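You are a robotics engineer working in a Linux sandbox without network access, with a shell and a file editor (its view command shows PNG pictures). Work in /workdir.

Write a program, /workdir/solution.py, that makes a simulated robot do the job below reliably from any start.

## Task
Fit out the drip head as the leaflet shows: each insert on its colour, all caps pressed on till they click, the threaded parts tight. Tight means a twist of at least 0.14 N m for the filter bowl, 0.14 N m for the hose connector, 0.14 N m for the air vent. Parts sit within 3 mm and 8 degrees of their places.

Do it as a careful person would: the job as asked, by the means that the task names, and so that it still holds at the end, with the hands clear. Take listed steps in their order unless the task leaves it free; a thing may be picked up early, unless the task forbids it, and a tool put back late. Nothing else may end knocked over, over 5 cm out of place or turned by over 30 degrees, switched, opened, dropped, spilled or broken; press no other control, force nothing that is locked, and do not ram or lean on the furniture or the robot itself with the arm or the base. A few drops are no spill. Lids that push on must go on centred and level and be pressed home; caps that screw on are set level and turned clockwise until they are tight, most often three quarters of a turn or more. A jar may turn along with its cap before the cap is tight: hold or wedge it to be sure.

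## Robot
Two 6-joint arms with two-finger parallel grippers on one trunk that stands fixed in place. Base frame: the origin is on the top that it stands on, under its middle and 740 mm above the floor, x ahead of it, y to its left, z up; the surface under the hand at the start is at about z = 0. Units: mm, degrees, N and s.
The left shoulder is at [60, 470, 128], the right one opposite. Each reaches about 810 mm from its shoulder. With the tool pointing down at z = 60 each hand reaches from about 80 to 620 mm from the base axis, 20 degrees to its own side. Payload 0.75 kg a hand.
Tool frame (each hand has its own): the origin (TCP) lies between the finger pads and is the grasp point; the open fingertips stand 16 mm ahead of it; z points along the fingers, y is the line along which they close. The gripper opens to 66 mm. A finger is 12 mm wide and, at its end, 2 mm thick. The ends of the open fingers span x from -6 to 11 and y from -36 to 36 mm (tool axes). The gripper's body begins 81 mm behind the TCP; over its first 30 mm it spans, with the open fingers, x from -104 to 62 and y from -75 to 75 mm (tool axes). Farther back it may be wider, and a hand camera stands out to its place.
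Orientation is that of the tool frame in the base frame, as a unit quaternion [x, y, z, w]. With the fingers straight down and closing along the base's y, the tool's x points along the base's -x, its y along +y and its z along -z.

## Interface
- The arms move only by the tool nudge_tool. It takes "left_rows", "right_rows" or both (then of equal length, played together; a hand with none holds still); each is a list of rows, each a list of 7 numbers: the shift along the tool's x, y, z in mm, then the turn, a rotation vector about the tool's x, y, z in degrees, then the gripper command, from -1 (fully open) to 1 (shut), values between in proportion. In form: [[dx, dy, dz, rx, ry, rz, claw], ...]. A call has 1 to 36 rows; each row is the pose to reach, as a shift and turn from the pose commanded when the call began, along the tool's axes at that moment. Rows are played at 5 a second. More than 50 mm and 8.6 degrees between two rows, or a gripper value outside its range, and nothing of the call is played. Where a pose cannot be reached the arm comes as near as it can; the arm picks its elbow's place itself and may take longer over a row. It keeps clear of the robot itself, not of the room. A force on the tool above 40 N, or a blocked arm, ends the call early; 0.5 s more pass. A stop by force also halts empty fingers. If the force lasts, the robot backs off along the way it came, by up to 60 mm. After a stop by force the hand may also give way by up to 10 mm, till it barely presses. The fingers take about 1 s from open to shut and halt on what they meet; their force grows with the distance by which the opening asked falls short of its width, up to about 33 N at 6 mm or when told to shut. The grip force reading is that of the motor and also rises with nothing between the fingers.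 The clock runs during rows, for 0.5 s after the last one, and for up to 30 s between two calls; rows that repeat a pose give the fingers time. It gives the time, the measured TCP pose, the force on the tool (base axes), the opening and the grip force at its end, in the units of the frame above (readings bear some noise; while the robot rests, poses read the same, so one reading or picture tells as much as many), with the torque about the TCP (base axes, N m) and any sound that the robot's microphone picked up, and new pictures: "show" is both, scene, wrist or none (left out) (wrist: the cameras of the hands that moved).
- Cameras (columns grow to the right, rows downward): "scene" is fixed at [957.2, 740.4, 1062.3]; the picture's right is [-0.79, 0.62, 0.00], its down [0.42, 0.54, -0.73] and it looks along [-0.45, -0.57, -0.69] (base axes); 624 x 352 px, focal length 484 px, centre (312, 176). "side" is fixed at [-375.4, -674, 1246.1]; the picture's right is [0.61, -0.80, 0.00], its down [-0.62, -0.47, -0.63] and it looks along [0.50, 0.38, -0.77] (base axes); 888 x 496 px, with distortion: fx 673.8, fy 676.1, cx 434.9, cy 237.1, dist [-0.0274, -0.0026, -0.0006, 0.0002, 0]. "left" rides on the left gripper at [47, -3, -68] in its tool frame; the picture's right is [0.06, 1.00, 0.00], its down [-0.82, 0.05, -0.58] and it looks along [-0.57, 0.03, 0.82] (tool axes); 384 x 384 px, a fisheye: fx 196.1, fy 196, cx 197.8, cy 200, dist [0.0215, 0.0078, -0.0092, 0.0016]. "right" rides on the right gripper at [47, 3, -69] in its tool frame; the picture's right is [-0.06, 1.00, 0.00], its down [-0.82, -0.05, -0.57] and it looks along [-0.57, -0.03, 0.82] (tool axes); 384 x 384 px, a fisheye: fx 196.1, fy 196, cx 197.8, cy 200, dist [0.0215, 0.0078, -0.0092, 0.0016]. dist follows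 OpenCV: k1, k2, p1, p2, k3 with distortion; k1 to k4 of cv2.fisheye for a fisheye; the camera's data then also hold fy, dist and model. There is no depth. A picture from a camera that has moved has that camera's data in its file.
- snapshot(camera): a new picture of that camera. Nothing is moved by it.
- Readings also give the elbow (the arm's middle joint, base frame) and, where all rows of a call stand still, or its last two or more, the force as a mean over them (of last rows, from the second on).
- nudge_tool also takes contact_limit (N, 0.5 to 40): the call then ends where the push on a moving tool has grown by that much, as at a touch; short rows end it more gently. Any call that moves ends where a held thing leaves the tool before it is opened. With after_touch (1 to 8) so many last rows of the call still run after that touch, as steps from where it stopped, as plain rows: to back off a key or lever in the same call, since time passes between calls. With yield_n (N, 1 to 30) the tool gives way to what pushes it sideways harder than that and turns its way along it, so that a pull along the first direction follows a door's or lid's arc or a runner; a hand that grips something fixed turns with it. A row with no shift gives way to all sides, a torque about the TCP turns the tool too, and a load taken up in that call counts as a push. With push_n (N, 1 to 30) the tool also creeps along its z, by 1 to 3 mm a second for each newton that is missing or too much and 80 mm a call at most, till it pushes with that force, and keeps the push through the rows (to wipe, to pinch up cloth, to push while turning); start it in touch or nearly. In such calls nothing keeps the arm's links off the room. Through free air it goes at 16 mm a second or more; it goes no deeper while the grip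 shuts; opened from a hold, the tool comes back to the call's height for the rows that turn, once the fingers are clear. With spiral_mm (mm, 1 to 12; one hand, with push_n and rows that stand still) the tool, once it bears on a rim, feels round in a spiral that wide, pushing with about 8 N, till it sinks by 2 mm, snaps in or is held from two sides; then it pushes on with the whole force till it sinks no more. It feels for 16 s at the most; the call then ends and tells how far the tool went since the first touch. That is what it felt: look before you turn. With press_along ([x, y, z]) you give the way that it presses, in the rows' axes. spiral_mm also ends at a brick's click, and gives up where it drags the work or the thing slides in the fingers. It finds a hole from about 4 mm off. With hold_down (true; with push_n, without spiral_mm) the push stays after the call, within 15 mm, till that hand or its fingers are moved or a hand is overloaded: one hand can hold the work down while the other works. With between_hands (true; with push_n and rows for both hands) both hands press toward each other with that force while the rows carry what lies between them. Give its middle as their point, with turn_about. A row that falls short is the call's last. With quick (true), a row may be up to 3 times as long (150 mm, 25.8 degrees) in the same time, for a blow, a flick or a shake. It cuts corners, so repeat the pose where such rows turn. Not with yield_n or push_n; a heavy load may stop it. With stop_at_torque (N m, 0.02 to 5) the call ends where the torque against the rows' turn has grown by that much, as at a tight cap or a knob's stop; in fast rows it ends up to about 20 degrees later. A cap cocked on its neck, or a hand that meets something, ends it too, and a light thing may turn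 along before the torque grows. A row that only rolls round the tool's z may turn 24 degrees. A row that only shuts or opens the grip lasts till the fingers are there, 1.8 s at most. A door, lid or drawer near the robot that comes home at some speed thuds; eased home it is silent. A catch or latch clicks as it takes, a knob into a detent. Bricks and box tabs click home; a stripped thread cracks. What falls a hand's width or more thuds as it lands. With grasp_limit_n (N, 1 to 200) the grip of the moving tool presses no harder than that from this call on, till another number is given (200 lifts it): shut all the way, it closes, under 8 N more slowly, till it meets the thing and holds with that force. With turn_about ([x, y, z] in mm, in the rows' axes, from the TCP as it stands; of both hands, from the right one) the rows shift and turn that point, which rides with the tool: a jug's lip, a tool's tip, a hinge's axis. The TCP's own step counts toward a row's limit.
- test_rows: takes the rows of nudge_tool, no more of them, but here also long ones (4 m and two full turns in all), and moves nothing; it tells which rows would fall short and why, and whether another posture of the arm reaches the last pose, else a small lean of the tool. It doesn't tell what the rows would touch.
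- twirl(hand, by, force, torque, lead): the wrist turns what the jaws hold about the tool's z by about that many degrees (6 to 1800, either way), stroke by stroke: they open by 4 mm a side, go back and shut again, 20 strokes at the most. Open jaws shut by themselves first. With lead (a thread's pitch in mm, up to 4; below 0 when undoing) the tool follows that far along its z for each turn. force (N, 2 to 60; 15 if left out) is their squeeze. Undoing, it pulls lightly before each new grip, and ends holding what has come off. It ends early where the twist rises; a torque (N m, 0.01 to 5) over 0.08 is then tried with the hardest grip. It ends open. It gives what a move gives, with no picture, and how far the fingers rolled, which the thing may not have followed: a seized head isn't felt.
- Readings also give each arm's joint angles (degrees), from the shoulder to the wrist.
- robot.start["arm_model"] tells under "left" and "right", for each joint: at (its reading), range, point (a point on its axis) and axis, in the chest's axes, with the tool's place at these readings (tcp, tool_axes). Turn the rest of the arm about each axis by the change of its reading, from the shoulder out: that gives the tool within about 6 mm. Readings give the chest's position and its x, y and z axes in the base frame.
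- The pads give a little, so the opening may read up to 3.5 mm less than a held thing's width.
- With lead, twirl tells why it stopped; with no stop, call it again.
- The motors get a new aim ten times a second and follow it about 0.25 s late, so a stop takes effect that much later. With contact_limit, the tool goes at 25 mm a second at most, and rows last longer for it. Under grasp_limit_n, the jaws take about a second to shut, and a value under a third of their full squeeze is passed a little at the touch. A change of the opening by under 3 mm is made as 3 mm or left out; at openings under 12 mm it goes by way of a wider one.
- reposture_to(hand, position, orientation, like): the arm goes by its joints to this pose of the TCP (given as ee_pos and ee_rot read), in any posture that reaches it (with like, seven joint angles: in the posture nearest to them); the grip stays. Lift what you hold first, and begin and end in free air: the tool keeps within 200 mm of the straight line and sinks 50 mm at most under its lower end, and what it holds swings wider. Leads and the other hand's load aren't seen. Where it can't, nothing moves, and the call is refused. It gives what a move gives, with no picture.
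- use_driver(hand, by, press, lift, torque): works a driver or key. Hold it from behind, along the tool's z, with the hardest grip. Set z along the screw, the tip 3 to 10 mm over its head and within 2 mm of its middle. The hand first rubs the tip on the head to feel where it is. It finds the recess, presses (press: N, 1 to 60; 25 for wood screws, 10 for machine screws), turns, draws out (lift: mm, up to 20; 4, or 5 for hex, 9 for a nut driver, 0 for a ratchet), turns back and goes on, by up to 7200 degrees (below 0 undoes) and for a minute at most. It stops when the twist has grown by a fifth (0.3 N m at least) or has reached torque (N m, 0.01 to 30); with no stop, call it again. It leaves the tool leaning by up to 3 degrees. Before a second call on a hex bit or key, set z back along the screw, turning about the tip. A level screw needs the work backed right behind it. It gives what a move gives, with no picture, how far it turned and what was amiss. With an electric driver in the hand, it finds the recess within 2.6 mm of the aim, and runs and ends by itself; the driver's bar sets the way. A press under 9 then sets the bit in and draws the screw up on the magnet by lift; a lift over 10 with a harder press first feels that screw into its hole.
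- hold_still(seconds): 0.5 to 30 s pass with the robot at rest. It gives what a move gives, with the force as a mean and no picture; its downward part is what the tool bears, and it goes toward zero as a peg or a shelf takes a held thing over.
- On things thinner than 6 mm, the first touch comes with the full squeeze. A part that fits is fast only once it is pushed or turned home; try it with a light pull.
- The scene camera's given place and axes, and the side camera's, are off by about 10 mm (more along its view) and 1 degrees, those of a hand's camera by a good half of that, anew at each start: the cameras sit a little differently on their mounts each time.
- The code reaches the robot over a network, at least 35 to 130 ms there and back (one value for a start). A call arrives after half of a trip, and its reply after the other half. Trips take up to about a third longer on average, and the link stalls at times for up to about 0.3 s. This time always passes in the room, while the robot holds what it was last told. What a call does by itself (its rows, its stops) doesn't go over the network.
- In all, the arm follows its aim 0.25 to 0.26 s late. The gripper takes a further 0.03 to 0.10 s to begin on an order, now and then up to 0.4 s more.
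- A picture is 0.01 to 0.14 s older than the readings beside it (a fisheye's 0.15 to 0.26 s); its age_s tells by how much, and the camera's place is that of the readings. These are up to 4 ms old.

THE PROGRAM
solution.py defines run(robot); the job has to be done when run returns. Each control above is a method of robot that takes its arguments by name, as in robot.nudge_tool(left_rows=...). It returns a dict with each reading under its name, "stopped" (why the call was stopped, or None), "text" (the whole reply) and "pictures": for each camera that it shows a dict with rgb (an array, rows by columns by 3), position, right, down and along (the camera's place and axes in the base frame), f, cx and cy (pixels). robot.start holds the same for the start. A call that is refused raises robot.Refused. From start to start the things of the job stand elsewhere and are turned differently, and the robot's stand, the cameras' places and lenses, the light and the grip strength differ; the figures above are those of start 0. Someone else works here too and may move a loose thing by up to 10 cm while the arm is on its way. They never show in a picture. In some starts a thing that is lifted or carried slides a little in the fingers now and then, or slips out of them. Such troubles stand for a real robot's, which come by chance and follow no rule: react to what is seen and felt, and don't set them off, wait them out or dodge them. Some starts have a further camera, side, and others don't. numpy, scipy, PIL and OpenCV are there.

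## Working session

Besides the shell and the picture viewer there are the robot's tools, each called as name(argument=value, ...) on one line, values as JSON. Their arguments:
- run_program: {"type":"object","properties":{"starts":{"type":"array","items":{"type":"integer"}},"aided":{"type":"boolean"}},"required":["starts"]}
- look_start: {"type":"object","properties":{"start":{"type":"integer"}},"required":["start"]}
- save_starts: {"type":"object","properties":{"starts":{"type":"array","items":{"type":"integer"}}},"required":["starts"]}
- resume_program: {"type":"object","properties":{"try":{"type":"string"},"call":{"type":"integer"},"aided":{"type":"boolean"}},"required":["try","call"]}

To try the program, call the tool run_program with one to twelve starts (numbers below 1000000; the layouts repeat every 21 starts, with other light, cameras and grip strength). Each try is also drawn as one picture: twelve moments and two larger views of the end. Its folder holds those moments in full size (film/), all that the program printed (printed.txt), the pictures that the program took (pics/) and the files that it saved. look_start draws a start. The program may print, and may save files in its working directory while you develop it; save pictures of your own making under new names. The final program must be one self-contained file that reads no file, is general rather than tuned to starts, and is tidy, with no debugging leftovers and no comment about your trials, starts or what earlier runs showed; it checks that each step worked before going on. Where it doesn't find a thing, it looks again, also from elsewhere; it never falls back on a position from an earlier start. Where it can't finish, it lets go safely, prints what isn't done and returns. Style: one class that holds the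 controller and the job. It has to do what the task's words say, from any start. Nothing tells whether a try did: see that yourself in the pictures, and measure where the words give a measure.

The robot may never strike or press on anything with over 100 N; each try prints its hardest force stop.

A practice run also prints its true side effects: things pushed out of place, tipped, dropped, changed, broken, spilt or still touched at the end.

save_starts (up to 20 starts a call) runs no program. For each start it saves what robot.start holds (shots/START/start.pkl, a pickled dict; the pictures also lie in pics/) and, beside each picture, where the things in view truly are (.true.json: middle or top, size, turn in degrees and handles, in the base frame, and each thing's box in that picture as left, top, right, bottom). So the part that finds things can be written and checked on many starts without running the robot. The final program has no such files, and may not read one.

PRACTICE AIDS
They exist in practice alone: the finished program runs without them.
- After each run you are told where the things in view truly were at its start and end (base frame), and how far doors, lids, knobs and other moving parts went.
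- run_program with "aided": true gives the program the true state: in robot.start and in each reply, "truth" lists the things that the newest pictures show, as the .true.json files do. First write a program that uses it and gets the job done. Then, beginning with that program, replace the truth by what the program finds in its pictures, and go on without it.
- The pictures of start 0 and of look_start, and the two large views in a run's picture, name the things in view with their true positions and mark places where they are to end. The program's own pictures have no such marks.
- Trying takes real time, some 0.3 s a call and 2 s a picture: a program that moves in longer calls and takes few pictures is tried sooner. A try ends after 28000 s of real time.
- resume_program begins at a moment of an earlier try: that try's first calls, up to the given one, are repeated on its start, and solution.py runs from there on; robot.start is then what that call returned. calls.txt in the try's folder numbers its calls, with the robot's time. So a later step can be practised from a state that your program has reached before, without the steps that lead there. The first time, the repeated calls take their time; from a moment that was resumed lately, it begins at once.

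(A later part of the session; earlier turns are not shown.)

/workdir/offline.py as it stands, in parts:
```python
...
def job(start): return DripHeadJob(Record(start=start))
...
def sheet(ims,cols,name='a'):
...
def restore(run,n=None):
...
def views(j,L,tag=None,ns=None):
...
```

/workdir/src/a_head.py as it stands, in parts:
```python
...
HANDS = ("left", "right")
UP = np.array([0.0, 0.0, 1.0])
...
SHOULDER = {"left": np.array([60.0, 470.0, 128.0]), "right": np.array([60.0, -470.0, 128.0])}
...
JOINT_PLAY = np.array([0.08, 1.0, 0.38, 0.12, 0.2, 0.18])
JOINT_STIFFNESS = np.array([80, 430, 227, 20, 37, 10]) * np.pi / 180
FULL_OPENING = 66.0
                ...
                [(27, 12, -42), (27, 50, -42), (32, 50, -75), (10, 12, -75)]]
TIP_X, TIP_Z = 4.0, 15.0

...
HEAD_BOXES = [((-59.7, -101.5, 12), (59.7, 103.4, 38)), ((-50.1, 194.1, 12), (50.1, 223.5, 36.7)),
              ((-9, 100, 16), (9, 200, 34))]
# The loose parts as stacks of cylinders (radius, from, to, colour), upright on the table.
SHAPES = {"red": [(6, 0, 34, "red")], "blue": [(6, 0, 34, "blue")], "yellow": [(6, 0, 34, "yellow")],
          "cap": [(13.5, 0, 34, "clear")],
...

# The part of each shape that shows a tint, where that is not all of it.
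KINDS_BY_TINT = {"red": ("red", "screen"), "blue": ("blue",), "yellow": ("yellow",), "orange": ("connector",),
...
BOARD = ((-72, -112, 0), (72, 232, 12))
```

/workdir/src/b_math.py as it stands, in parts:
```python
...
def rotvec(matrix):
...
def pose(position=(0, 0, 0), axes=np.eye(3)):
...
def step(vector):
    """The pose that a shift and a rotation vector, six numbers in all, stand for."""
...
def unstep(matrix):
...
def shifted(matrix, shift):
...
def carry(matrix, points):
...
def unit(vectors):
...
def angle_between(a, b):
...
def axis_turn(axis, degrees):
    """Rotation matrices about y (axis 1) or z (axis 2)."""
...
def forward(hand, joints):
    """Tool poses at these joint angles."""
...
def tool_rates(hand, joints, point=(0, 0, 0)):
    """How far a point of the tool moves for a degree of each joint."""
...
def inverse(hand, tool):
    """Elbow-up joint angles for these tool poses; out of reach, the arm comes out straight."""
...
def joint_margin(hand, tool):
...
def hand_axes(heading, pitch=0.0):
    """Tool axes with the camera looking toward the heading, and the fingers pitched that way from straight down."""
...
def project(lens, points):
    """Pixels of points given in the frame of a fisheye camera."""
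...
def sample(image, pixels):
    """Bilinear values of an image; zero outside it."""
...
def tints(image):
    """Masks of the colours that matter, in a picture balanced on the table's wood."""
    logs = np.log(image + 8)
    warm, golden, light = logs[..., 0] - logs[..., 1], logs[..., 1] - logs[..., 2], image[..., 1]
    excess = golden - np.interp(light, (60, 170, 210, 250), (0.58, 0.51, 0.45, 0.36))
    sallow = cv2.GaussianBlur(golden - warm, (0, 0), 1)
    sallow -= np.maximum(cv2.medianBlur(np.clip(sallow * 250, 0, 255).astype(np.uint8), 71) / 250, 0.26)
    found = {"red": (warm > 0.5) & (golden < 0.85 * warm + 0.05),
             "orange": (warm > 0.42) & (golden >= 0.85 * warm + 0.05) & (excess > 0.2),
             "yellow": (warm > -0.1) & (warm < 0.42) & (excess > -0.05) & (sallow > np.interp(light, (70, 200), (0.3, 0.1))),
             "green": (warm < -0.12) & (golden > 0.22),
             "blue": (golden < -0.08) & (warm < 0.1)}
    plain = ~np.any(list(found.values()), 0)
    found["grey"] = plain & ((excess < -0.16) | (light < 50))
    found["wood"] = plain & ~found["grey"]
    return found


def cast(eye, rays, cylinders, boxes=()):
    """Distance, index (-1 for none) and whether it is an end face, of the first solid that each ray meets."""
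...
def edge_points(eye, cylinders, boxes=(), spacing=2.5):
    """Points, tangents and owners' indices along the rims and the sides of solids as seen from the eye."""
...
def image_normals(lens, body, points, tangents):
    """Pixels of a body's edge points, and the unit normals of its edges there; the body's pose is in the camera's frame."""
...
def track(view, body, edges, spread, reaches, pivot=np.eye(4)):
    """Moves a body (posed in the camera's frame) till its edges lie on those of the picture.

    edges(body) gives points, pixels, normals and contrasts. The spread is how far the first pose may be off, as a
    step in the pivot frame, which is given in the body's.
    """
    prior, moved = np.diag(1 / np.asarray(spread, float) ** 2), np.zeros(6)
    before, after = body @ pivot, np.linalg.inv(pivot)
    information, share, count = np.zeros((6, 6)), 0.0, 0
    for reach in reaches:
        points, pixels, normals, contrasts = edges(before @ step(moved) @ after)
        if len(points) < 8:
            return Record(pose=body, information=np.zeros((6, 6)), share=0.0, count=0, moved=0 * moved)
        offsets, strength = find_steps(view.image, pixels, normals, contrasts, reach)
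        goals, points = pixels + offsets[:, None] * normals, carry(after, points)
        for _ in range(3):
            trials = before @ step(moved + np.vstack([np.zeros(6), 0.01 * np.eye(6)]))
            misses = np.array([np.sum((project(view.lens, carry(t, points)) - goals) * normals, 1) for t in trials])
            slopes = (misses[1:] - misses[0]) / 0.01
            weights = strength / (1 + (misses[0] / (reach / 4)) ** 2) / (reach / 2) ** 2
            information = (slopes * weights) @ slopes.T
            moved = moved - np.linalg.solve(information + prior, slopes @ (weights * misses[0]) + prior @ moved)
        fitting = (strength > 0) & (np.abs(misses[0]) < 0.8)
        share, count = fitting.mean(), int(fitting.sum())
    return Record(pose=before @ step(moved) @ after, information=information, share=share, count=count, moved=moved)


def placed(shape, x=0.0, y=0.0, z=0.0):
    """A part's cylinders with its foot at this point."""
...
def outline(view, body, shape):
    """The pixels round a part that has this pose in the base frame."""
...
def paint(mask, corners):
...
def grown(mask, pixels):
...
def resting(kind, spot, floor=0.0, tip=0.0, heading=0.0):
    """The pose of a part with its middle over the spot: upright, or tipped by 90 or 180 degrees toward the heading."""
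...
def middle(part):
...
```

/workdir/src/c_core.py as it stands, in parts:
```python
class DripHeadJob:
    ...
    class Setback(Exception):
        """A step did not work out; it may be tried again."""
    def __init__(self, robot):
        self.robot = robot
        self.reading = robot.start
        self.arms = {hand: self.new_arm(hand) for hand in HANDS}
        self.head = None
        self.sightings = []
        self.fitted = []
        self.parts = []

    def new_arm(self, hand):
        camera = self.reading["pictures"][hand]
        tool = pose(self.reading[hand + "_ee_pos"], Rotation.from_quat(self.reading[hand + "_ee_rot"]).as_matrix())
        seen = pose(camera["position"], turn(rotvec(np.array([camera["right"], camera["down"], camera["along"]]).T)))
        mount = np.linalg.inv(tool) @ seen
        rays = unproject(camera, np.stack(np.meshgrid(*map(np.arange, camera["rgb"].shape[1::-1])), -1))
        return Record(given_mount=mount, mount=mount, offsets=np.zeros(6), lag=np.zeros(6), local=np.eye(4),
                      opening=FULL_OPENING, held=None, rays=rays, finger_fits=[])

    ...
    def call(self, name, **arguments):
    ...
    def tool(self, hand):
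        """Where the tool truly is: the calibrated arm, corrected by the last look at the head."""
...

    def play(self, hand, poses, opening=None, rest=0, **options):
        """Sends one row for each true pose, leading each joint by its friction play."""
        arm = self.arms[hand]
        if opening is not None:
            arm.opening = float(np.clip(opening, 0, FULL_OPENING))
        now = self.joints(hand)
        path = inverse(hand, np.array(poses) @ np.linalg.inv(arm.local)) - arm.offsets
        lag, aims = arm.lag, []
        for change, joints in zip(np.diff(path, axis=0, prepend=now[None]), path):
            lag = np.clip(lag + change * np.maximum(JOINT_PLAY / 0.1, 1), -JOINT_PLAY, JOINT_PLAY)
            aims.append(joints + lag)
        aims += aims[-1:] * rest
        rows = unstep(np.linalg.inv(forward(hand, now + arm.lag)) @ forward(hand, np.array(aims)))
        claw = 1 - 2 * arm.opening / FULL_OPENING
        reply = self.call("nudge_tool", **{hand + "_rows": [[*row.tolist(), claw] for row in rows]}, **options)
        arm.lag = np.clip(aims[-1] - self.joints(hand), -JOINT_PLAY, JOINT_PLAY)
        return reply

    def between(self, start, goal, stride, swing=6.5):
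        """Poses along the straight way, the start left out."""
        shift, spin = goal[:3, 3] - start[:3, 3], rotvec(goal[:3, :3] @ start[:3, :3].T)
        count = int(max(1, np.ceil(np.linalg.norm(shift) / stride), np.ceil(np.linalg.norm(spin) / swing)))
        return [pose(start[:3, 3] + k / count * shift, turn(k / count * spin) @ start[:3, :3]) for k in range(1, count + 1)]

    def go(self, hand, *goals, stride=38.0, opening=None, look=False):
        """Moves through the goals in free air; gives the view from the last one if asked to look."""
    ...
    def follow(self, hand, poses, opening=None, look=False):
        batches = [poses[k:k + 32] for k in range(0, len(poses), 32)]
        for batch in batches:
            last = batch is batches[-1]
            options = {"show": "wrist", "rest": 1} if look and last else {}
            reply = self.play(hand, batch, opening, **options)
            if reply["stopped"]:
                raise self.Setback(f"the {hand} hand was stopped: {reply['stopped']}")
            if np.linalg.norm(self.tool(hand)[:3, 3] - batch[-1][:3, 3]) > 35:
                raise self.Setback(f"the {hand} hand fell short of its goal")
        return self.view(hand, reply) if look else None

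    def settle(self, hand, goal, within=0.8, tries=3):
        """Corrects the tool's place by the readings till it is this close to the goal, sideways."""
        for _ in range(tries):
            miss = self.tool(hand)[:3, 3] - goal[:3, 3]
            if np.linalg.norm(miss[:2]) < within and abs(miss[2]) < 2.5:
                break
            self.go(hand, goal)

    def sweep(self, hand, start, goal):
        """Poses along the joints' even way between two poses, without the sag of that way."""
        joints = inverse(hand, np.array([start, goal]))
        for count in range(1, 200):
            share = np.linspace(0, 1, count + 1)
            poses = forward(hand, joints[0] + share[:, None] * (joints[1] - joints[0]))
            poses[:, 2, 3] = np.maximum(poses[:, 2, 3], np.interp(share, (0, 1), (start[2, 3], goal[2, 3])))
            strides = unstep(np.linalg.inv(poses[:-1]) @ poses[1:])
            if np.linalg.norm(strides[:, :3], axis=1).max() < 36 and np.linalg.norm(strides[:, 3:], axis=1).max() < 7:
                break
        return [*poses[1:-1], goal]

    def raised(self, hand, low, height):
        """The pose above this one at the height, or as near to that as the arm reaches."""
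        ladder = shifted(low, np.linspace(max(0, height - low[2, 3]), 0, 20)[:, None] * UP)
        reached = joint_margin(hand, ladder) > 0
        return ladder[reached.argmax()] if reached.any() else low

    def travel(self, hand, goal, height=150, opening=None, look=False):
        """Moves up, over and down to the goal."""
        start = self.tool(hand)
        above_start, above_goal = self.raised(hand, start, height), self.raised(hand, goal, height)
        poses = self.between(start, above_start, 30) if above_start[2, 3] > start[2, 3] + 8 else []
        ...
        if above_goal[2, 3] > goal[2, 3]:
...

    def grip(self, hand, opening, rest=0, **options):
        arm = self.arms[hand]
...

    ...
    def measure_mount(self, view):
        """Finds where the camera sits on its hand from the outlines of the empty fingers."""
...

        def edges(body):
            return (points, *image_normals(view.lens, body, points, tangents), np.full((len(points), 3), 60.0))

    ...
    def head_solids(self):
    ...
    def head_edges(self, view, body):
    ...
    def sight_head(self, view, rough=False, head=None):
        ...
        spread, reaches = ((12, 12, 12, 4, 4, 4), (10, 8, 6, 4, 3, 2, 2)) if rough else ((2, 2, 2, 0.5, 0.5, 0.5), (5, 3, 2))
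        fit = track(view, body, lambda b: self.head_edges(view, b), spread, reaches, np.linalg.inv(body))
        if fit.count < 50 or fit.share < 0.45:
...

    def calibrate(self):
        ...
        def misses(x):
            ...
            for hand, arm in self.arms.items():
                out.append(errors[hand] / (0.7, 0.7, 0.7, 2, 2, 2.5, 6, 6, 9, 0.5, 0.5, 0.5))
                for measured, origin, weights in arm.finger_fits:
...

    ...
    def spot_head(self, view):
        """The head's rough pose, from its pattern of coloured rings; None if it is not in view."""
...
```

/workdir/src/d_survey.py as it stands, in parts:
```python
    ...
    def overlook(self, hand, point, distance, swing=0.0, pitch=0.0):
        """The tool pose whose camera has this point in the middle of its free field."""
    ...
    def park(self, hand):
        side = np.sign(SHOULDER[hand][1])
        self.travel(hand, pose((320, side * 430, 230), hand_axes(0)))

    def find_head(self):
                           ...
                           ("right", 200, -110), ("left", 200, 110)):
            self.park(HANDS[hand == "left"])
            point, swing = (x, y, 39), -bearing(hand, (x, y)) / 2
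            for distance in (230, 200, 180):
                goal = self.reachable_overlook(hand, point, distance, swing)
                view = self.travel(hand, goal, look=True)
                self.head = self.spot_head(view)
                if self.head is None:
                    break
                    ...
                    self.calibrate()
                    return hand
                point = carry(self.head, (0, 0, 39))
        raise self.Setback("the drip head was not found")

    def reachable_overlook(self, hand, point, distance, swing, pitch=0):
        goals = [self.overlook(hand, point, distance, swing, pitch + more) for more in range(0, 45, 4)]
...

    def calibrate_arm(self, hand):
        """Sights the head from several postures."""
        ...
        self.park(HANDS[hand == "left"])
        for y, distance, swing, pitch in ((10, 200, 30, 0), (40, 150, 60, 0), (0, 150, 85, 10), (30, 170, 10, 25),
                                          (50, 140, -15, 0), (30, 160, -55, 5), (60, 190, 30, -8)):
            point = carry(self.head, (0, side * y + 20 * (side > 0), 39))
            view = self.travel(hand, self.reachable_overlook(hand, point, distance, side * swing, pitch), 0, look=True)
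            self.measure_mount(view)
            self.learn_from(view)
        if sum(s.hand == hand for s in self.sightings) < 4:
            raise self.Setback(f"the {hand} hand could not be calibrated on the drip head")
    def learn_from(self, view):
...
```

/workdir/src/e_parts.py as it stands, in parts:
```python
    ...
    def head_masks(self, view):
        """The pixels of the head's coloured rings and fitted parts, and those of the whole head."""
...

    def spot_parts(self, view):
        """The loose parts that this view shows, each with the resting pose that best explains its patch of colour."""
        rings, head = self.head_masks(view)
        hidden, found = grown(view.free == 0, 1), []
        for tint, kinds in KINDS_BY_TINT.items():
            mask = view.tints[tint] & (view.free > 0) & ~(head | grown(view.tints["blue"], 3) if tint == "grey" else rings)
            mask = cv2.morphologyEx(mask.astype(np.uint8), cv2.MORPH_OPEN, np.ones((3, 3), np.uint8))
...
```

View /workdir/tmp/a.png

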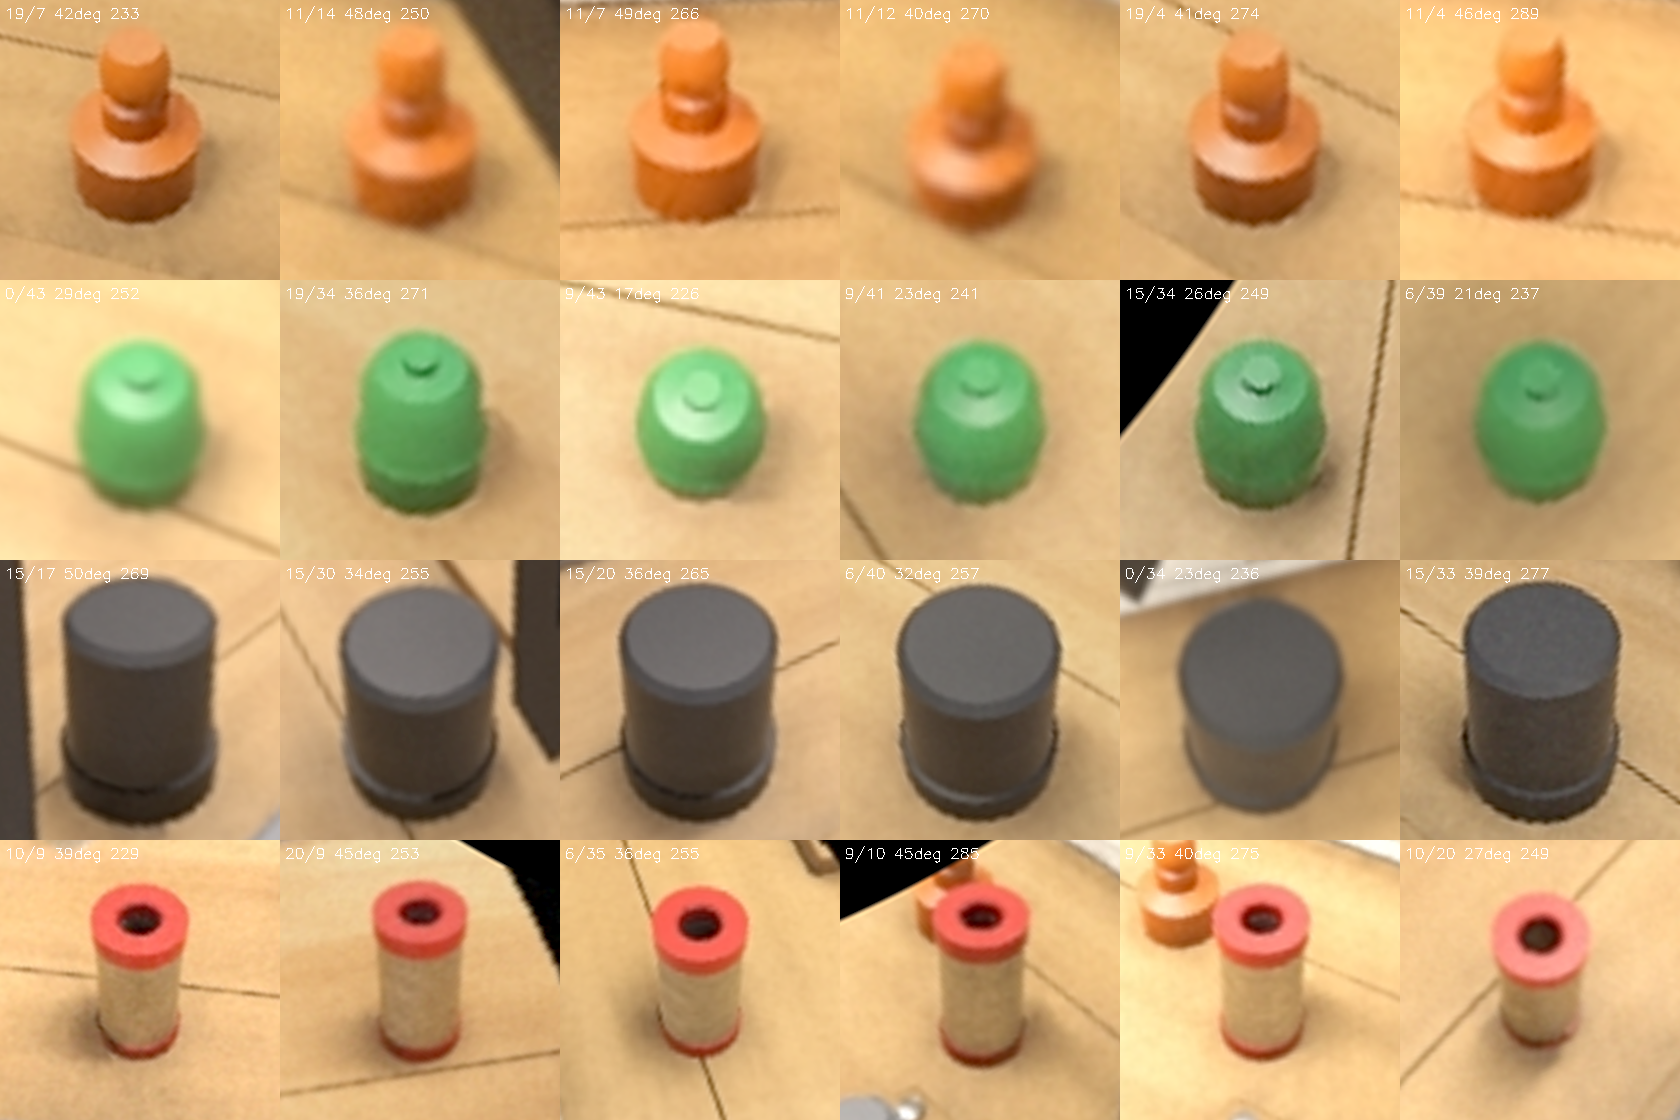

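```bash
cd /workdir
cat > /tmp/patch.py <<'E'
import re
s=open('/workdir/src/b_math.py').read()
s=s.replace("edges(before @ step(moved) @ after)","edges(before @ step(moved) @ after, reach)").replace("edges(body) gives","edges(body, reach) gives")
s=s.replace('''    plain = ~np.any''','''    found["blue"] |= grown(found["blue"], 2) & (excess < -0.25) & (warm < 0.22)
    plain = ~np.any''')
s+='''

def spun(body, degrees):
    """The pose turned about its own z."""
    return body @ pose(np.zeros(np.shape(degrees) + (3,)), axis_turn(2, degrees))


def hand_points(opening):
    """Points on the outside of a hand, and the room that each needs round it."""
    share = np.linspace(0, 1, 12)[:, None, None] ** 1.5
    tip, root = (np.array([(x, y, z) for x in np.linspace(*xs, 4) for y in ys])
                 for xs, ys, z in (((-4, 10), (0, 2.5), 15.5), ((-33, 27), (9, 42), -76)))
    finger = ((1 - share) * tip + share * root).reshape(-1, 3) + (0, opening / 2, 0)
    body = [(x, y, z, 12) for x in np.linspace(-96, 54, 8) for y in np.linspace(-67, 67, 7) for z in (-89, -135)
            if z == -89 or x in (-96, 54) or abs(y) == 67]
    rest = np.array(body + [(47, 0, -76, 24), (0, 0, -150, 50), (0, 0, -200, 50)])
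    return np.vstack([finger, finger * (1, -1, 1), rest[:, :3]]), np.r_[np.zeros(2 * len(finger)), rest[:, 3]]


def nominal_hold(kind, slant):
    """A part's pose in the tool's frame, when the tool is pitched by the slant while the part is upright."""
    axes = axis_turn(1, slant - 180)
    return pose(np.subtract((2.0 if kind in THREADED else PINCH[0], *PINCH[1:]), axes[:, 2] * GRIPS[kind][0]), axes)
'''
open('/workdir/src/b_math.py','w').write(s)

s=open('/workdir/src/a_head.py').read()
s=s.replace("TIP_X, TIP_Z = 4.0, 15.0","PINCH = (3.5, 0.0, 12.0)")
i=s.index("SHAPES = {"); k=s.index("# The part of each")
s=s[:i]+'''INSERTS, THREADED = ("red", "blue", "yellow"), ("bowl", "connector", "vent")
SHAPES = {**{colour: [(6, 0, 34, colour)] for colour in INSERTS},
          "cap": [(13.5, 0, 34, "clear")],
          "blank": [(13.5, 0, 16, "dark")],
          "screen": [(14.5, 0, 6, "red"), (13, 6, 49, "mesh"), (14.5, 49, 55, "red")],
          "bowl": [(27, 0, 12, "dark"), (24, 14, 64, "dark")],
          "connector": [(14.5, 0, 16, "orange"), (7, 20, 46, "orange")],
          "vent": [(14.3, 0, 15, "green"), (13, 17, 34, "green")]}

# Where each part is pinched: the height above its foot, and its width there.
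GRIPS = {**{colour: (25, 12) for colour in INSERTS}, "cap": (23, 27), "blank": (8, 27), "screen": (45, 29),
         "bowl": (50, 48), "connector": (9, 29), "vent": (25, 28)}

# Heights of a part's foot on the head: where it first meets its place, and where it is home.
ENTRY = {**{colour: 56 for colour in INSERTS}, "cap": 72, "blank": 56, "screen": 66, "bowl": 50, "connector": 50, "vent": 50}
HOME = {**{colour: 38 for colour in INSERTS}, "cap": 46, "blank": 46, "screen": 40, "bowl": 38, "connector": 37, "vent": 37}

# The robot's own bases and its camera post, as cylinders on the table.
STANDS = ([(*SHOULDER[hand][:2], radius, 0, top) for hand in HANDS for radius, top in ((104, 20), (62, 190))]
          + [(0, 0, 48, 0, 60), (-5, 0, 35, 0, 130), (-30, 0, 35, 0, 400)])
MAP_CORNER, MAP_CELL, MAP_SIZE = np.array([-150.0, -800.0]), 5.0, (190, 300)

'''+s[k:]
open('/workdir/src/a_head.py','w').write(s)

s=open('/workdir/src/c_core.py').read()
s=s.replace("def edges(body):","def edges(body, _=None):").replace("lambda b: self.head_edges(view, b)","lambda b, _: self.head_edges(view, b)")
s=s.replace("errors[hand] / (0.7, 0.7, 0.7, 2, 2, 2.5,","errors[hand] / (1.1, 0.6, 0.6, 2.5, 2, 2.5,")
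s=s.replace('''        self.parts = []
''','''        self.parts = []
        self.wood_seen = np.zeros(MAP_SIZE, bool)
        self.walls = np.zeros(MAP_SIZE, np.float32)
''')
s=s.replace("opening=FULL_OPENING, held=None,","opening=FULL_OPENING, held=None, hold=None,")
i=s.index("    def play(self"); k=s.index("    def between(self")
s=s[:i]+'''    def play(self, hand, poses, opening=None, rest=0, push=None, **options):
        """Sends one row for each true pose, leading each joint by its friction play.

        With push (N), the joints are led further, by as much as presses straight down that hard at the last row.
        """
        arm = self.arms[hand]
        if opening is not None:
            arm.opening = float(np.clip(opening, 0, FULL_OPENING))
        now = self.joints(hand)
        path = inverse(hand, np.array(poses) @ np.linalg.inv(arm.local)) - arm.offsets
        lag, aims = np.clip(arm.lag, -JOINT_PLAY, JOINT_PLAY), []
        for change, joints in zip(np.diff(path, axis=0, prepend=now[None]), path):
            lag = np.clip(lag + change * np.maximum(JOINT_PLAY / 0.1, 1), -JOINT_PLAY, JOINT_PLAY)
            aims.append(joints + lag)
        if push is not None:
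            torques = -np.degrees(tool_rates(hand, path[-1], PINCH)[:, 2]) / 1000
            aims = [aim + force * torques / JOINT_STIFFNESS for aim, force in zip(aims, np.broadcast_to(push, len(aims)))]
        aims += aims[-1:] * rest
        rows = unstep(np.linalg.inv(forward(hand, now + arm.lag)) @ forward(hand, np.array(aims)))
        claw = 1 - 2 * arm.opening / FULL_OPENING
        reply = self.call("nudge_tool", **{hand + "_rows": [[*row.tolist(), claw] for row in rows]}, **options)
        arm.lag = aims[-1] - self.joints(hand)
        if push is None or reply["stopped"]:
            arm.lag = np.clip(arm.lag, -JOINT_PLAY, JOINT_PLAY)
        return reply

'''+s[k:]
i=s.index("    def settle(self"); k=s.index("    def sweep(self")
s=s[:i]+s[k:]
i=s.index("    def travel(self"); k=s.index("    def grip(self")
s=s[:i]+'''    def travel(self, hand, goal, opening=None, look=False):
        """Moves up, over all things and down to the goal, drawing the arm in where the way is narrow."""
        arm, start = self.arms[hand], self.tool(hand)
        height = max([66] + [c[4] for c in self.head_solids()]) + 40 + (GRIPS[arm.held.kind][0] if arm.held else 0)
        ways = []
        if np.linalg.norm((goal - start)[:2, 3]) < 15 and np.linalg.norm(rotvec(goal[:3, :3] @ start[:3, :3].T)) < 12:
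            return self.go(hand, goal, stride=20, opening=opening, look=look)
        for higher, nearer in ((0, 0), (0, 60), (60, 0), (60, 130), (130, 130)):
            above_start, above_goal = (self.raised(hand, end, height + higher) for end in (start, goal))
            over = self.sweep(hand, above_start, above_goal)
            if nearer:
                via = over[(len(over) - 1) // 2]
                via = shifted(via, nearer * unit((SHOULDER[hand] - via[:3, 3]) * (1, 1, 0)))
                if joint_margin(hand, via) < 0:
                    continue
                over = self.sweep(hand, above_start, via) + self.sweep(hand, via, above_goal)
            up = self.between(start, above_start, 30) if above_start[2, 3] > start[2, 3] + 8 else []
            down = self.between(above_goal, goal, 25) if above_goal[2, 3] > goal[2, 3] else []
            ways.append((self.clearance(np.array(over), arm.opening, arm.held, carried=arm.hold).min(), up + over + down))
            if ways[-1][0] > 15:
                break
        return self.follow(hand, max(ways, key=lambda way: way[0])[1], opening, look)

'''+s[k:]
s=s.replace("        reached = joint_margin(hand, ladder) > 0\n","        reached = joint_margin(hand, ladder) > 5\n")
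open('/workdir/src/c_core.py','w').write(s)

s=open('/workdir/src/d_survey.py').read()
i=s.index("    def reachable_overlook"); k=s.index("    def calibrate_arm")
s=s[:i]+'''    def reachable_overlook(self, hand, point, distance, swing=0.0, pitch=0.0):
        """The same, with less swing and more pitch as far as the reach calls for it."""
        goals = [self.overlook(hand, point, distance, swing * share, pitch + more)
                 for share, mores in ((1, (0, 6, 12)), (0.6, (6, 12, 20)), (0.3, (12, 20, 28)), (0, (20, 28, 36, 44))) for more in mores]
        return next((goal for goal in goals if joint_margin(hand, goal) > 8), None)

    def look_at(self, hand, point, distance, swing=0.0, pitch=0.0):
        """The view of a point from above; None if this hand can't get there safely."""
        goal = self.reachable_overlook(hand, point, distance, swing, pitch)
        if goal is None or self.clearance(goal[None], FULL_OPENING)[0] < 10:
            return None
        self.park(HANDS[hand == "left"])
        return self.travel(hand, goal, FULL_OPENING, look=True)

'''+s[k:]
s=s.replace('''        side = np.sign(SHOULDER[hand][1])
        self.travel(hand, pose((320, side * 430, 230), hand_axes(0)))
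''','''        goal = pose((300, np.sign(SHOULDER[hand][1]) * 440, 230), hand_axes(0))
        if np.linalg.norm((self.tool(hand) - goal)[:3, 3]) > 40:
            self.travel(hand, goal)
''')
s=s.replace('''            self.park(HANDS[hand == "left"])
            point, swing''','''            point, swing''')
s=s.replace('''                goal = self.reachable_overlook(hand, point, distance, swing)
                view = self.travel(hand, goal, look=True)
                self.head = self.spot_head(view)
''','''                view = self.look_at(hand, point, distance, swing)
                self.head = view and self.spot_head(view)
''')
s=s.replace('''        self.park(HANDS[hand == "left"])
        for y, distance''','''        for y, distance''')
s=s.replace('''            view = self.travel(hand, self.reachable_overlook(hand, point, distance, side * swing, pitch), 0, look=True)
            self.measure_mount(view)
            self.learn_from(view)
''','''            view = self.look_at(hand, point, distance, side * swing, pitch)
            if view:
                self.measure_mount(view)
                self.learn_from(view)
''')
s=s.replace("                    return hand\n","                    return\n")
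open('/workdir/src/d_survey.py','w').write(s)
s=open('/workdir/src/c_core.py').read()
s=s.replace("            if np.linalg.norm(self.tool(hand)[:3, 3] - batch[-1][:3, 3]) > 35:","            if np.linalg.norm(self.tool(hand)[:3, 3] - batch[-1][:3, 3]) > 30:")
open('/workdir/src/c_core.py','w').write(s)

s=open('/workdir/src/e_parts.py').read()
s=s.replace('''    def spot_parts(self, view):
        """The loose parts that this view shows, each with the resting pose that best explains its patch of colour."""
        rings, head = self.head_masks(view)
        hidden, found = grown(view.free == 0, 1), []
''','''    def survey(self, hand, turned=0):
        """Looks over this hand's side of the table and round the head."""
        side = np.sign(SHOULDER[hand][1])
        points = [SHOULDER[hand] * (1, 1, 0) + reach * axis_turn(2, -side * (angle + turned))[:, 0] for angle, reach in
                  ((28, 450), (4, 450), (2, 290), (4, 165), (50, 160), (92, 200), (86, 400), (64, 420), (55, 290), (28, 300))]
        points += [carry(self.head, (105, y, 0)) for y in ((-110, 0) if side < 0 else (220, 100))]
        for point in points:
            view = self.look_at(hand, point, 240 - turned, side * turned)
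            if view:
                self.take_stock(view)

    def take_stock(self, view):
        """Adds what a view shows to the list of loose parts and to the map; gives the parts that it showed."""
        rings, head = self.head_masks(view)
        eye, shown = view.camera[:3, 3], []
        for seen in self.spot_parts(view, rings, head):
            gaps = [np.linalg.norm((middle(seen) - middle(part))[:2]) / (1 if part.kind == seen.kind else 0.6)
                    for part in self.parts]
            weight = seen.score ** 2 * (200 / seen.distance) ** 2 * ((eye - middle(seen))[2] / seen.distance) ** 2
            if gaps and min(gaps) < 22:
                part = self.parts[int(np.argmin(gaps))]
            else:
                part = Record(kind=seen.kind, votes=0.0, quality=0.0, failures=0)
                self.parts.append(part)
            if part.kind != seen.kind:
                part.votes -= weight
                if part.votes > 0:
                    continue
                part.kind, part.votes, part.quality = seen.kind, 0.0, 0.0
            part.votes = min(part.votes + weight, 1.5)
            if weight > 0.7 * part.quality:
                part.pose, part.quality = seen.pose, weight
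            shown.append(part)
        plain = (view.free > 0) & ~head
        for part in self.parts:
            area = paint(np.zeros(head.shape, np.uint8), outline(view, part.pose, SHAPES[part.kind])) > 0
            ray = middle(part) - eye
            if (not any(part is other for other in shown) and angle_between(ray, -UP) < 45 and area.any()
                    and plain[grown(area, 3)].all() and view.tints["wood"][area].mean() > 0.8):
                part.votes -= 0.6 * (200 / np.linalg.norm(ray)) ** 2
        self.parts = [part for part in self.parts if part.votes > 0]
        self.map_walls(view)
        return shown

    def map_walls(self, view):
        """Takes all that is not the table's top for a wall: a leaning one ahead, like the leaflet, an upright one beside."""
        cells = np.stack(np.meshgrid(*map(np.arange, MAP_SIZE), indexing="ij"), -1) * MAP_CELL + MAP_CORNER
        points = np.dstack([cells, np.zeros(MAP_SIZE)])
        wood = cv2.erode((view.tints["wood"] * view.free).astype(np.float32), np.ones((3, 3), np.uint8))
        self.wood_seen |= ((sample(wood, project(view.lens, carry(np.linalg.inv(view.camera), points))) > 0.9)
                           & (angle_between(points - view.camera[:3, 3], -UP) < 58))
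        self.cells = cells

    def raise_walls(self):
        cells = self.cells
        local = carry(np.linalg.inv(self.head), np.dstack([cells, np.zeros(MAP_SIZE)]))[..., :2]
        table = self.wood_seen | np.all((local > np.subtract(BOARD[0][:2], 10)) & (local < np.add(BOARD[1][:2], 10)), -1)
        for x, y, radius in ([(*c[:2], c[2] + 35) for c in STANDS]
                             + [(*middle(p)[:2], GRIPS[p.kind][1] / 2 + 10) for p in self.parts if p.votes > 0.3]):
            table |= np.hypot(cells[..., 0] - x, cells[..., 1] - y) < radius
        table = cv2.morphologyEx(table.astype(np.uint8), cv2.MORPH_OPEN, np.ones((7, 7), np.uint8))
        labels = cv2.connectedComponents(table, connectivity=4)[1]
        table = labels == labels[tuple(((self.head[:2, 3] - MAP_CORNER) / MAP_CELL).astype(int))]
        wall = cv2.morphologyEx((~table & (cells[..., 0] > 60)).astype(np.uint8), cv2.MORPH_OPEN, np.ones((13, 13), np.uint8))
        inside, outside = (cv2.distanceTransform(m, cv2.DIST_L2, 5) * MAP_CELL for m in (wall, 1 - wall))
        self.walls = outside - inside
        self.table = table

    def spot_parts(self, view, rings, head):
        """The loose parts that this view shows, each with the resting pose that best explains its patch of colour."""
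        hidden, found = grown(view.free == 0, 1), []
''')
s=s.replace('''head | grown(view.tints["blue"], 3) if''','''head | grown(view.tints["blue"], 2) if''')
s+='''
    def sight_part(self, view, kind, body, spread, reaches=(4, 3, 2, 2), axes=None):
        """Fits a part's edges in the picture, from a pose in the base frame; None if they are not there.

        The spread is how far that pose may be off, along and about the given axes (the part's own if none).
        """
        solids = placed(SHAPES[kind])

        def edges(body, reach):
            eye = np.linalg.inv(body)[:3, 3]
            points, tangents, _ = edge_points(eye, solids, spacing=1.3)
            pixels, normals = image_normals(view.lens, body, points, tangents)
            distance = np.linalg.norm(points - eye, axis=1)
            contrasts = np.subtract(*(sample(view.image, pixels + s * (reach + 0.5) * normals) for s in (1, -1)))
            keep = ((cast(eye, unit(points - eye), solids)[0] > distance - 2.5) & (sample(view.free, pixels) > 0.99)
                    & (np.abs(np.sum(unit(points - eye) * tangents, 1)) < 0.985))
            return points[keep], pixels[keep], normals[keep], contrasts[keep]

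        pivot = pose((0, 0, GRIPS[kind][0]), np.eye(3) if axes is None else body[:3, :3].T @ axes)
        fit = track(view, np.linalg.inv(view.camera) @ body, edges, spread, reaches, pivot)
        fit.pose = view.camera @ fit.pose
        return fit if fit.count >= 20 and fit.share > 0.4 else None
'''
open('/workdir/src/e_parts.py','w').write(s)
E
python3 /tmp/patch.py
cat > src/f_plan.py <<'E'

    # ------------------------------------------------------------------ planning

    def clearance(self, tools, opening, ignored=None, carried=None):
        """For each tool pose, the room between the hand (with what it carries) and the nearest obstacle."""
        points, room = hand_points(opening)
        if carried is not None:
            points, room = np.vstack([points, carried[:3, 3]]), np.r_[room, GRIPS[ignored.kind][1] / 2]
        points = np.einsum("nij,pj->npi", tools[:, :3, :3], points) + tools[:, None, :3, 3]
        solids = list(STANDS)
        for part in self.parts:
            if part is not ignored:
                length, radius = SHAPES[part.kind][-1][2], max(c[0] for c in SHAPES[part.kind])
                if abs(part.pose[2, 2]) > 0.7:
                    solids.append((*middle(part)[:2], radius, 0, middle(part)[2] + length / 2 + 8 * (part.kind == "cap")))
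                else:
                    solids += [(x, y, radius + 1, 0, z + radius) for x, y, z in carry(part.pose, np.outer((0.1, 0.5, 0.9), length * UP))]
        gaps = [points[..., 2] + 5 * (room == 0)]
        if self.head is not None:
            solids += [(*carry(self.head, (x, y, 0))[:2], radius, 0, z1) for x, y, radius, _, z1, _ in self.head_solids()]
            local = carry(np.linalg.inv(self.head), points)
            for low, high in (*HEAD_BOXES, BOARD):
                beyond = np.maximum(np.subtract((*low[:2], -99), local), local - high)
                gaps.append(np.linalg.norm(np.maximum(beyond, 0), axis=-1) + np.minimum(beyond.max(-1), 0))
        if self.walls is not None:
            cells = np.clip((points[..., :2] - MAP_CORNER) / MAP_CELL, 0, np.subtract(MAP_SIZE, 1))
            lean = np.radians(np.where(np.abs(points[..., 1]) < SHOULDER["left"][1], 25, 0))
            gaps.append(sample(self.walls, cells[..., ::-1]) * np.cos(lean) + points[..., 2] * np.sin(lean) - 5)
        low, high = points.min((0, 1)), points.max((0, 1))
        for x, y, radius, _, top in solids:
            if np.all(np.maximum(low - (x, y, top), (x, y, 0) - high) < (radius + 60, radius + 60, 60)):
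                beside, above = np.hypot(points[..., 0] - x, points[..., 1] - y) - radius, points[..., 2] - top
                gaps.append(np.where((beside > 0) & (above > 0), np.hypot(beside, above), np.maximum(beside, above)))
        return (np.min(gaps, 0) - room).min(1)

    def best_tool(self, hand, part, bodies, hold, opening, rise=50):
        """The cost and pose of the best tool that has the part, at one of these poses, in this hold."""
        tools = np.concatenate([spun(body, np.arange(0, 360, 10.0)) for body in bodies]) @ np.linalg.inv(hold)
        tools = tools[(np.abs(tools[:, 2, 1]) < 0.2) & (tools[:, 2, 2] < -0.5)]
        margin = np.minimum(joint_margin(hand, tools), joint_margin(hand, shifted(tools, rise * UP)))
        tools, margin = tools[margin > 5], margin[margin > 5]
        if not len(tools):
            return np.inf, None
        joints, room = inverse(hand, tools), self.clearance(tools, opening, part)
        cost = (np.where(room < 1, np.inf, 0.25 * np.maximum(8 - room, 0) ** 2) + 0.01 * np.maximum(25 - margin, 0) ** 2
                + np.abs(joints[:, 5]) / 120 + np.abs(joints[:, 3]) / 40
                + 1.5 * part.failures * self.chance.random(len(tools)))
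        return cost.min(), tools[cost.argmin()]

    def plan_move(self, part, start, goal, slants, hands=HANDS):
        """The best hand, hold and tool poses to take a part from one pose to an upright one; None if there is none."""
        bodies, width, best = [start], GRIPS[part.kind][1], None
        if part.kind in (*INSERTS, "screen") and abs(start[2, 2]) < 0.7:
            bodies.append(start @ pose(SHAPES[part.kind][-1][2] * UP, axis_turn(1, 180)))
        for hand in hands:
            for slant in slants:
                hold = nominal_hold(part.kind, slant)
                placing, place = self.best_tool(hand, part, [goal], hold, width + 7, 55)
                for spare, extra in ((16, 0), (9, 2)) if placing < np.inf else ():
                    picking, pick = self.best_tool(hand, part, bodies, hold, width + spare)
                    cost = picking + placing + extra + abs(slant) / 12
                    if cost < (best.cost if best else np.inf):
                        best = Record(cost=cost, hand=hand, hold=hold, pick=pick, place=place, goal=goal,
                                      opening=min(width + spare, FULL_OPENING))
                    if picking < 2:
                        break
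        return best

    def plan(self, part, seat):
        """The move that takes a part to its seat or, where no hand can do that, to a free spot from which one can."""
        level = (0,) if part.kind in THREADED else (0, 12, 24, -12)
        upright = part.pose[2, 2] > 0.7
        direct = self.plan_move(part, part.pose, seat, level) if upright else None
        if direct and direct.cost < 12:
            return direct
        options = [direct] if direct else []
        for spot in self.free_spots(part, seat):
            rest = resting(part.kind, spot)
            first = self.plan_move(part, part.pose, rest, (0, 15, 30, 42, -15, -30) if upright else (45, -45, 52, -38))
            second = first and self.plan_move(part, rest, seat, level)
            if second:
                first.cost += second.cost + 6
                options.append(first)
            if len(options) > 3:
                break
        if not options:
            raise self.Setback(f"there is no safe way to move the {part.kind} part")
        return min(options, key=lambda move: move.cost)

    def free_spots(self, part, seat, count=14):
        """Roomy spots on the table, the handiest first."""
        taken = ~self.table
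        local = carry(np.linalg.inv(self.head), np.dstack([self.cells, np.zeros(MAP_SIZE)]))[..., :2]
        taken |= np.all((local > BOARD[0][:2]) & (local < BOARD[1][:2]), -1)
        for x, y, radius in [c[:3] for c in STANDS] + [(*middle(p)[:2], 20) for p in self.parts if p is not part]:
            taken |= np.hypot(self.cells[..., 0] - x, self.cells[..., 1] - y) < radius
        room = cv2.distanceTransform((~taken).astype(np.uint8), cv2.DIST_L2, 5) * MAP_CELL
        detour = sum(np.linalg.norm(self.cells - end[:2], axis=-1) for end in (middle(part), seat[:3, 3]))
        merit, spots = np.where(room > 40, np.minimum(room, 80) - detour / 12, -np.inf), []
        while len(spots) < count and merit.max() > -np.inf:
            spots.append(self.cells[np.unravel_index(merit.argmax(), MAP_SIZE)])
            merit[np.linalg.norm(self.cells - spots[-1], axis=-1) < 60] = -np.inf
        return spots
E
python3 - <<'E'
s=open('/workdir/src/c_core.py').read()
s=s.replace("self.walls = np.zeros(MAP_SIZE, np.float32)\n","self.walls = self.table = None\n        self.cells = np.stack(np.meshgrid(*map(np.arange, MAP_SIZE), indexing=\"ij\"), -1) * MAP_CELL + MAP_CORNER\n        self.chance = np.random.default_rng(0)\n")
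open('/workdir/src/c_core.py','w').write(s)
s=open('/workdir/src/e_parts.py').read()
s=s.replace('''        cells = np.stack(np.meshgrid(*map(np.arange, MAP_SIZE), indexing="ij"), -1) * MAP_CELL + MAP_CORNER
        points = np.dstack([cells,''','''        points = np.dstack([self.cells,''').replace("        self.cells = cells\n","")
open('/workdir/src/e_parts.py','w').write(s)
E
./build.sh; cat > t17.py <<'E'
from offline import *
import sys
KN={'red flow insert':'red','blue flow insert':'blue','yellow flow insert':'yellow','clear outlet cap':'cap','blanking cap':'blank','filter bowl':'bowl','filter screen':'screen'}
ims=[]
for run in [f'007_start{s}' for s in (0,6,9,10,11,15,19,20)]:
    j,L=restore(run); T=L[0][2]['truth']; t0=time.time()
    for v in views(j,L): j.take_stock(v)
    j.raise_walls(); out=[]; used=set()
    for t in T:
        d=[np.hypot(*(middle(p)[:2]-t['centre'][:2])) if KN[t['name']]==p.kind else 999 for p in j.parts]; i=int(np.argmin(d)); p=j.parts[i]
        if d[i]>22: out.append('MISS '+t['name']+str(t['centre']))
        else:
            used.add(i)
            if (p.pose[2,2]<.5)!=(t['tilt']>45): out.append('stance '+p.kind)
            if p.votes<.4: out.append(f'weak {p.kind} {p.votes:.2f}')
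    print(run,f'{time.time()-t0:.1f}s',out,[f'{p.kind}@{middle(p)[0]:.0f},{middle(p)[1]:.0f}:{p.votes:.2f}' for i,p in enumerate(j.parts) if i not in used])
    im=np.dstack([j.wood_seen*120+j.table*100,j.table*160,(j.walls<0)*200]).astype(np.uint8)
    for p in j.parts: cv2.circle(im,tuple(((middle(p)[:2]-MAP_CORNER)/MAP_CELL).astype(int)[::-1]),2,(255,255,255),-1)
    ims.append(up(im[::-1,::-1].copy(),1.5)); pickle.dump(j.parts,open(f'tmp/parts_{run}.pkl','wb'))
sheet(ims,4)
E
python3 t17.py
```

```text
007_start0 5.9s [] ['red@269,-5:0.10', 'screen@-99,-299:0.09', 'screen@-129,-41:0.05', 'screen@-99,111:0.03', 'vent@203,181:1.21', 'connector@210,94:0.38', 'yellow@248,658:0.10', 'yellow@65,-158:0.09']
007_start6 5.4s [] ['bowl@577,-83:0.08', 'cap@-11,-219:0.17', 'cap@87,-228:0.22', 'screen@-74,-69:0.01', 'connector@248,237:0.37', 'vent@383,283:0.85']
007_start9 3.4s ['MISS filter bowl[462.0, 98.0, 33.0]'] ['bowl@521,-604:0.07', 'screen@-98,-216:0.13', 'screen@-97,-292:0.14', 'vent@155,142:1.04', 'connector@464,223:0.32', 'red@-100,294:0.10', 'screen@-108,94:0.08']
007_start10 5.5s ['weak yellow 0.15', 'stance blank'] ['connector@478,104:0.47', 'screen@-105,-238:0.14', 'screen@-72,-279:0.13', 'screen@-120,-34:0.06', 'vent@335,285:1.06', 'screen@-98,279:0.11', 'red@-120,70:0.06']
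007_start11 5.5s [] ['connector@482,14:0.57', 'screen@247,-132:0.08', 'vent@411,290:1.37', 'screen@-97,196:0.15', 'screen@-72,286:0.17', 'red@-190,21:0.03']
007_start15 3.4s [] ['screen@-143,-49:0.04', 'vent@395,300:1.09', 'yellow@188,610:0.12', 'connector@290,336:0.19', 'screen@-162,191:0.05', 'red@-170,13:0.03', 'screen@-110,78:0.06', 'screen@-111,109:0.08']
007_start19 4.6s [] ['connector@427,90:0.24', 'red@-96,114:0.04', 'vent@541,289:0.95']
007_start20 5.5s [] ['bowl@517,-617:0.08', 'screen@-89,-219:0.19', 'screen@-88,-295:0.18', 'red@-81,-90:0.09', 'red@-81,-128:0.16', 'connector@230,111:0.31', 'vent@353,260:0.69', 'screen@-89,200:0.16', 'screen@-88,273:0.17']
```

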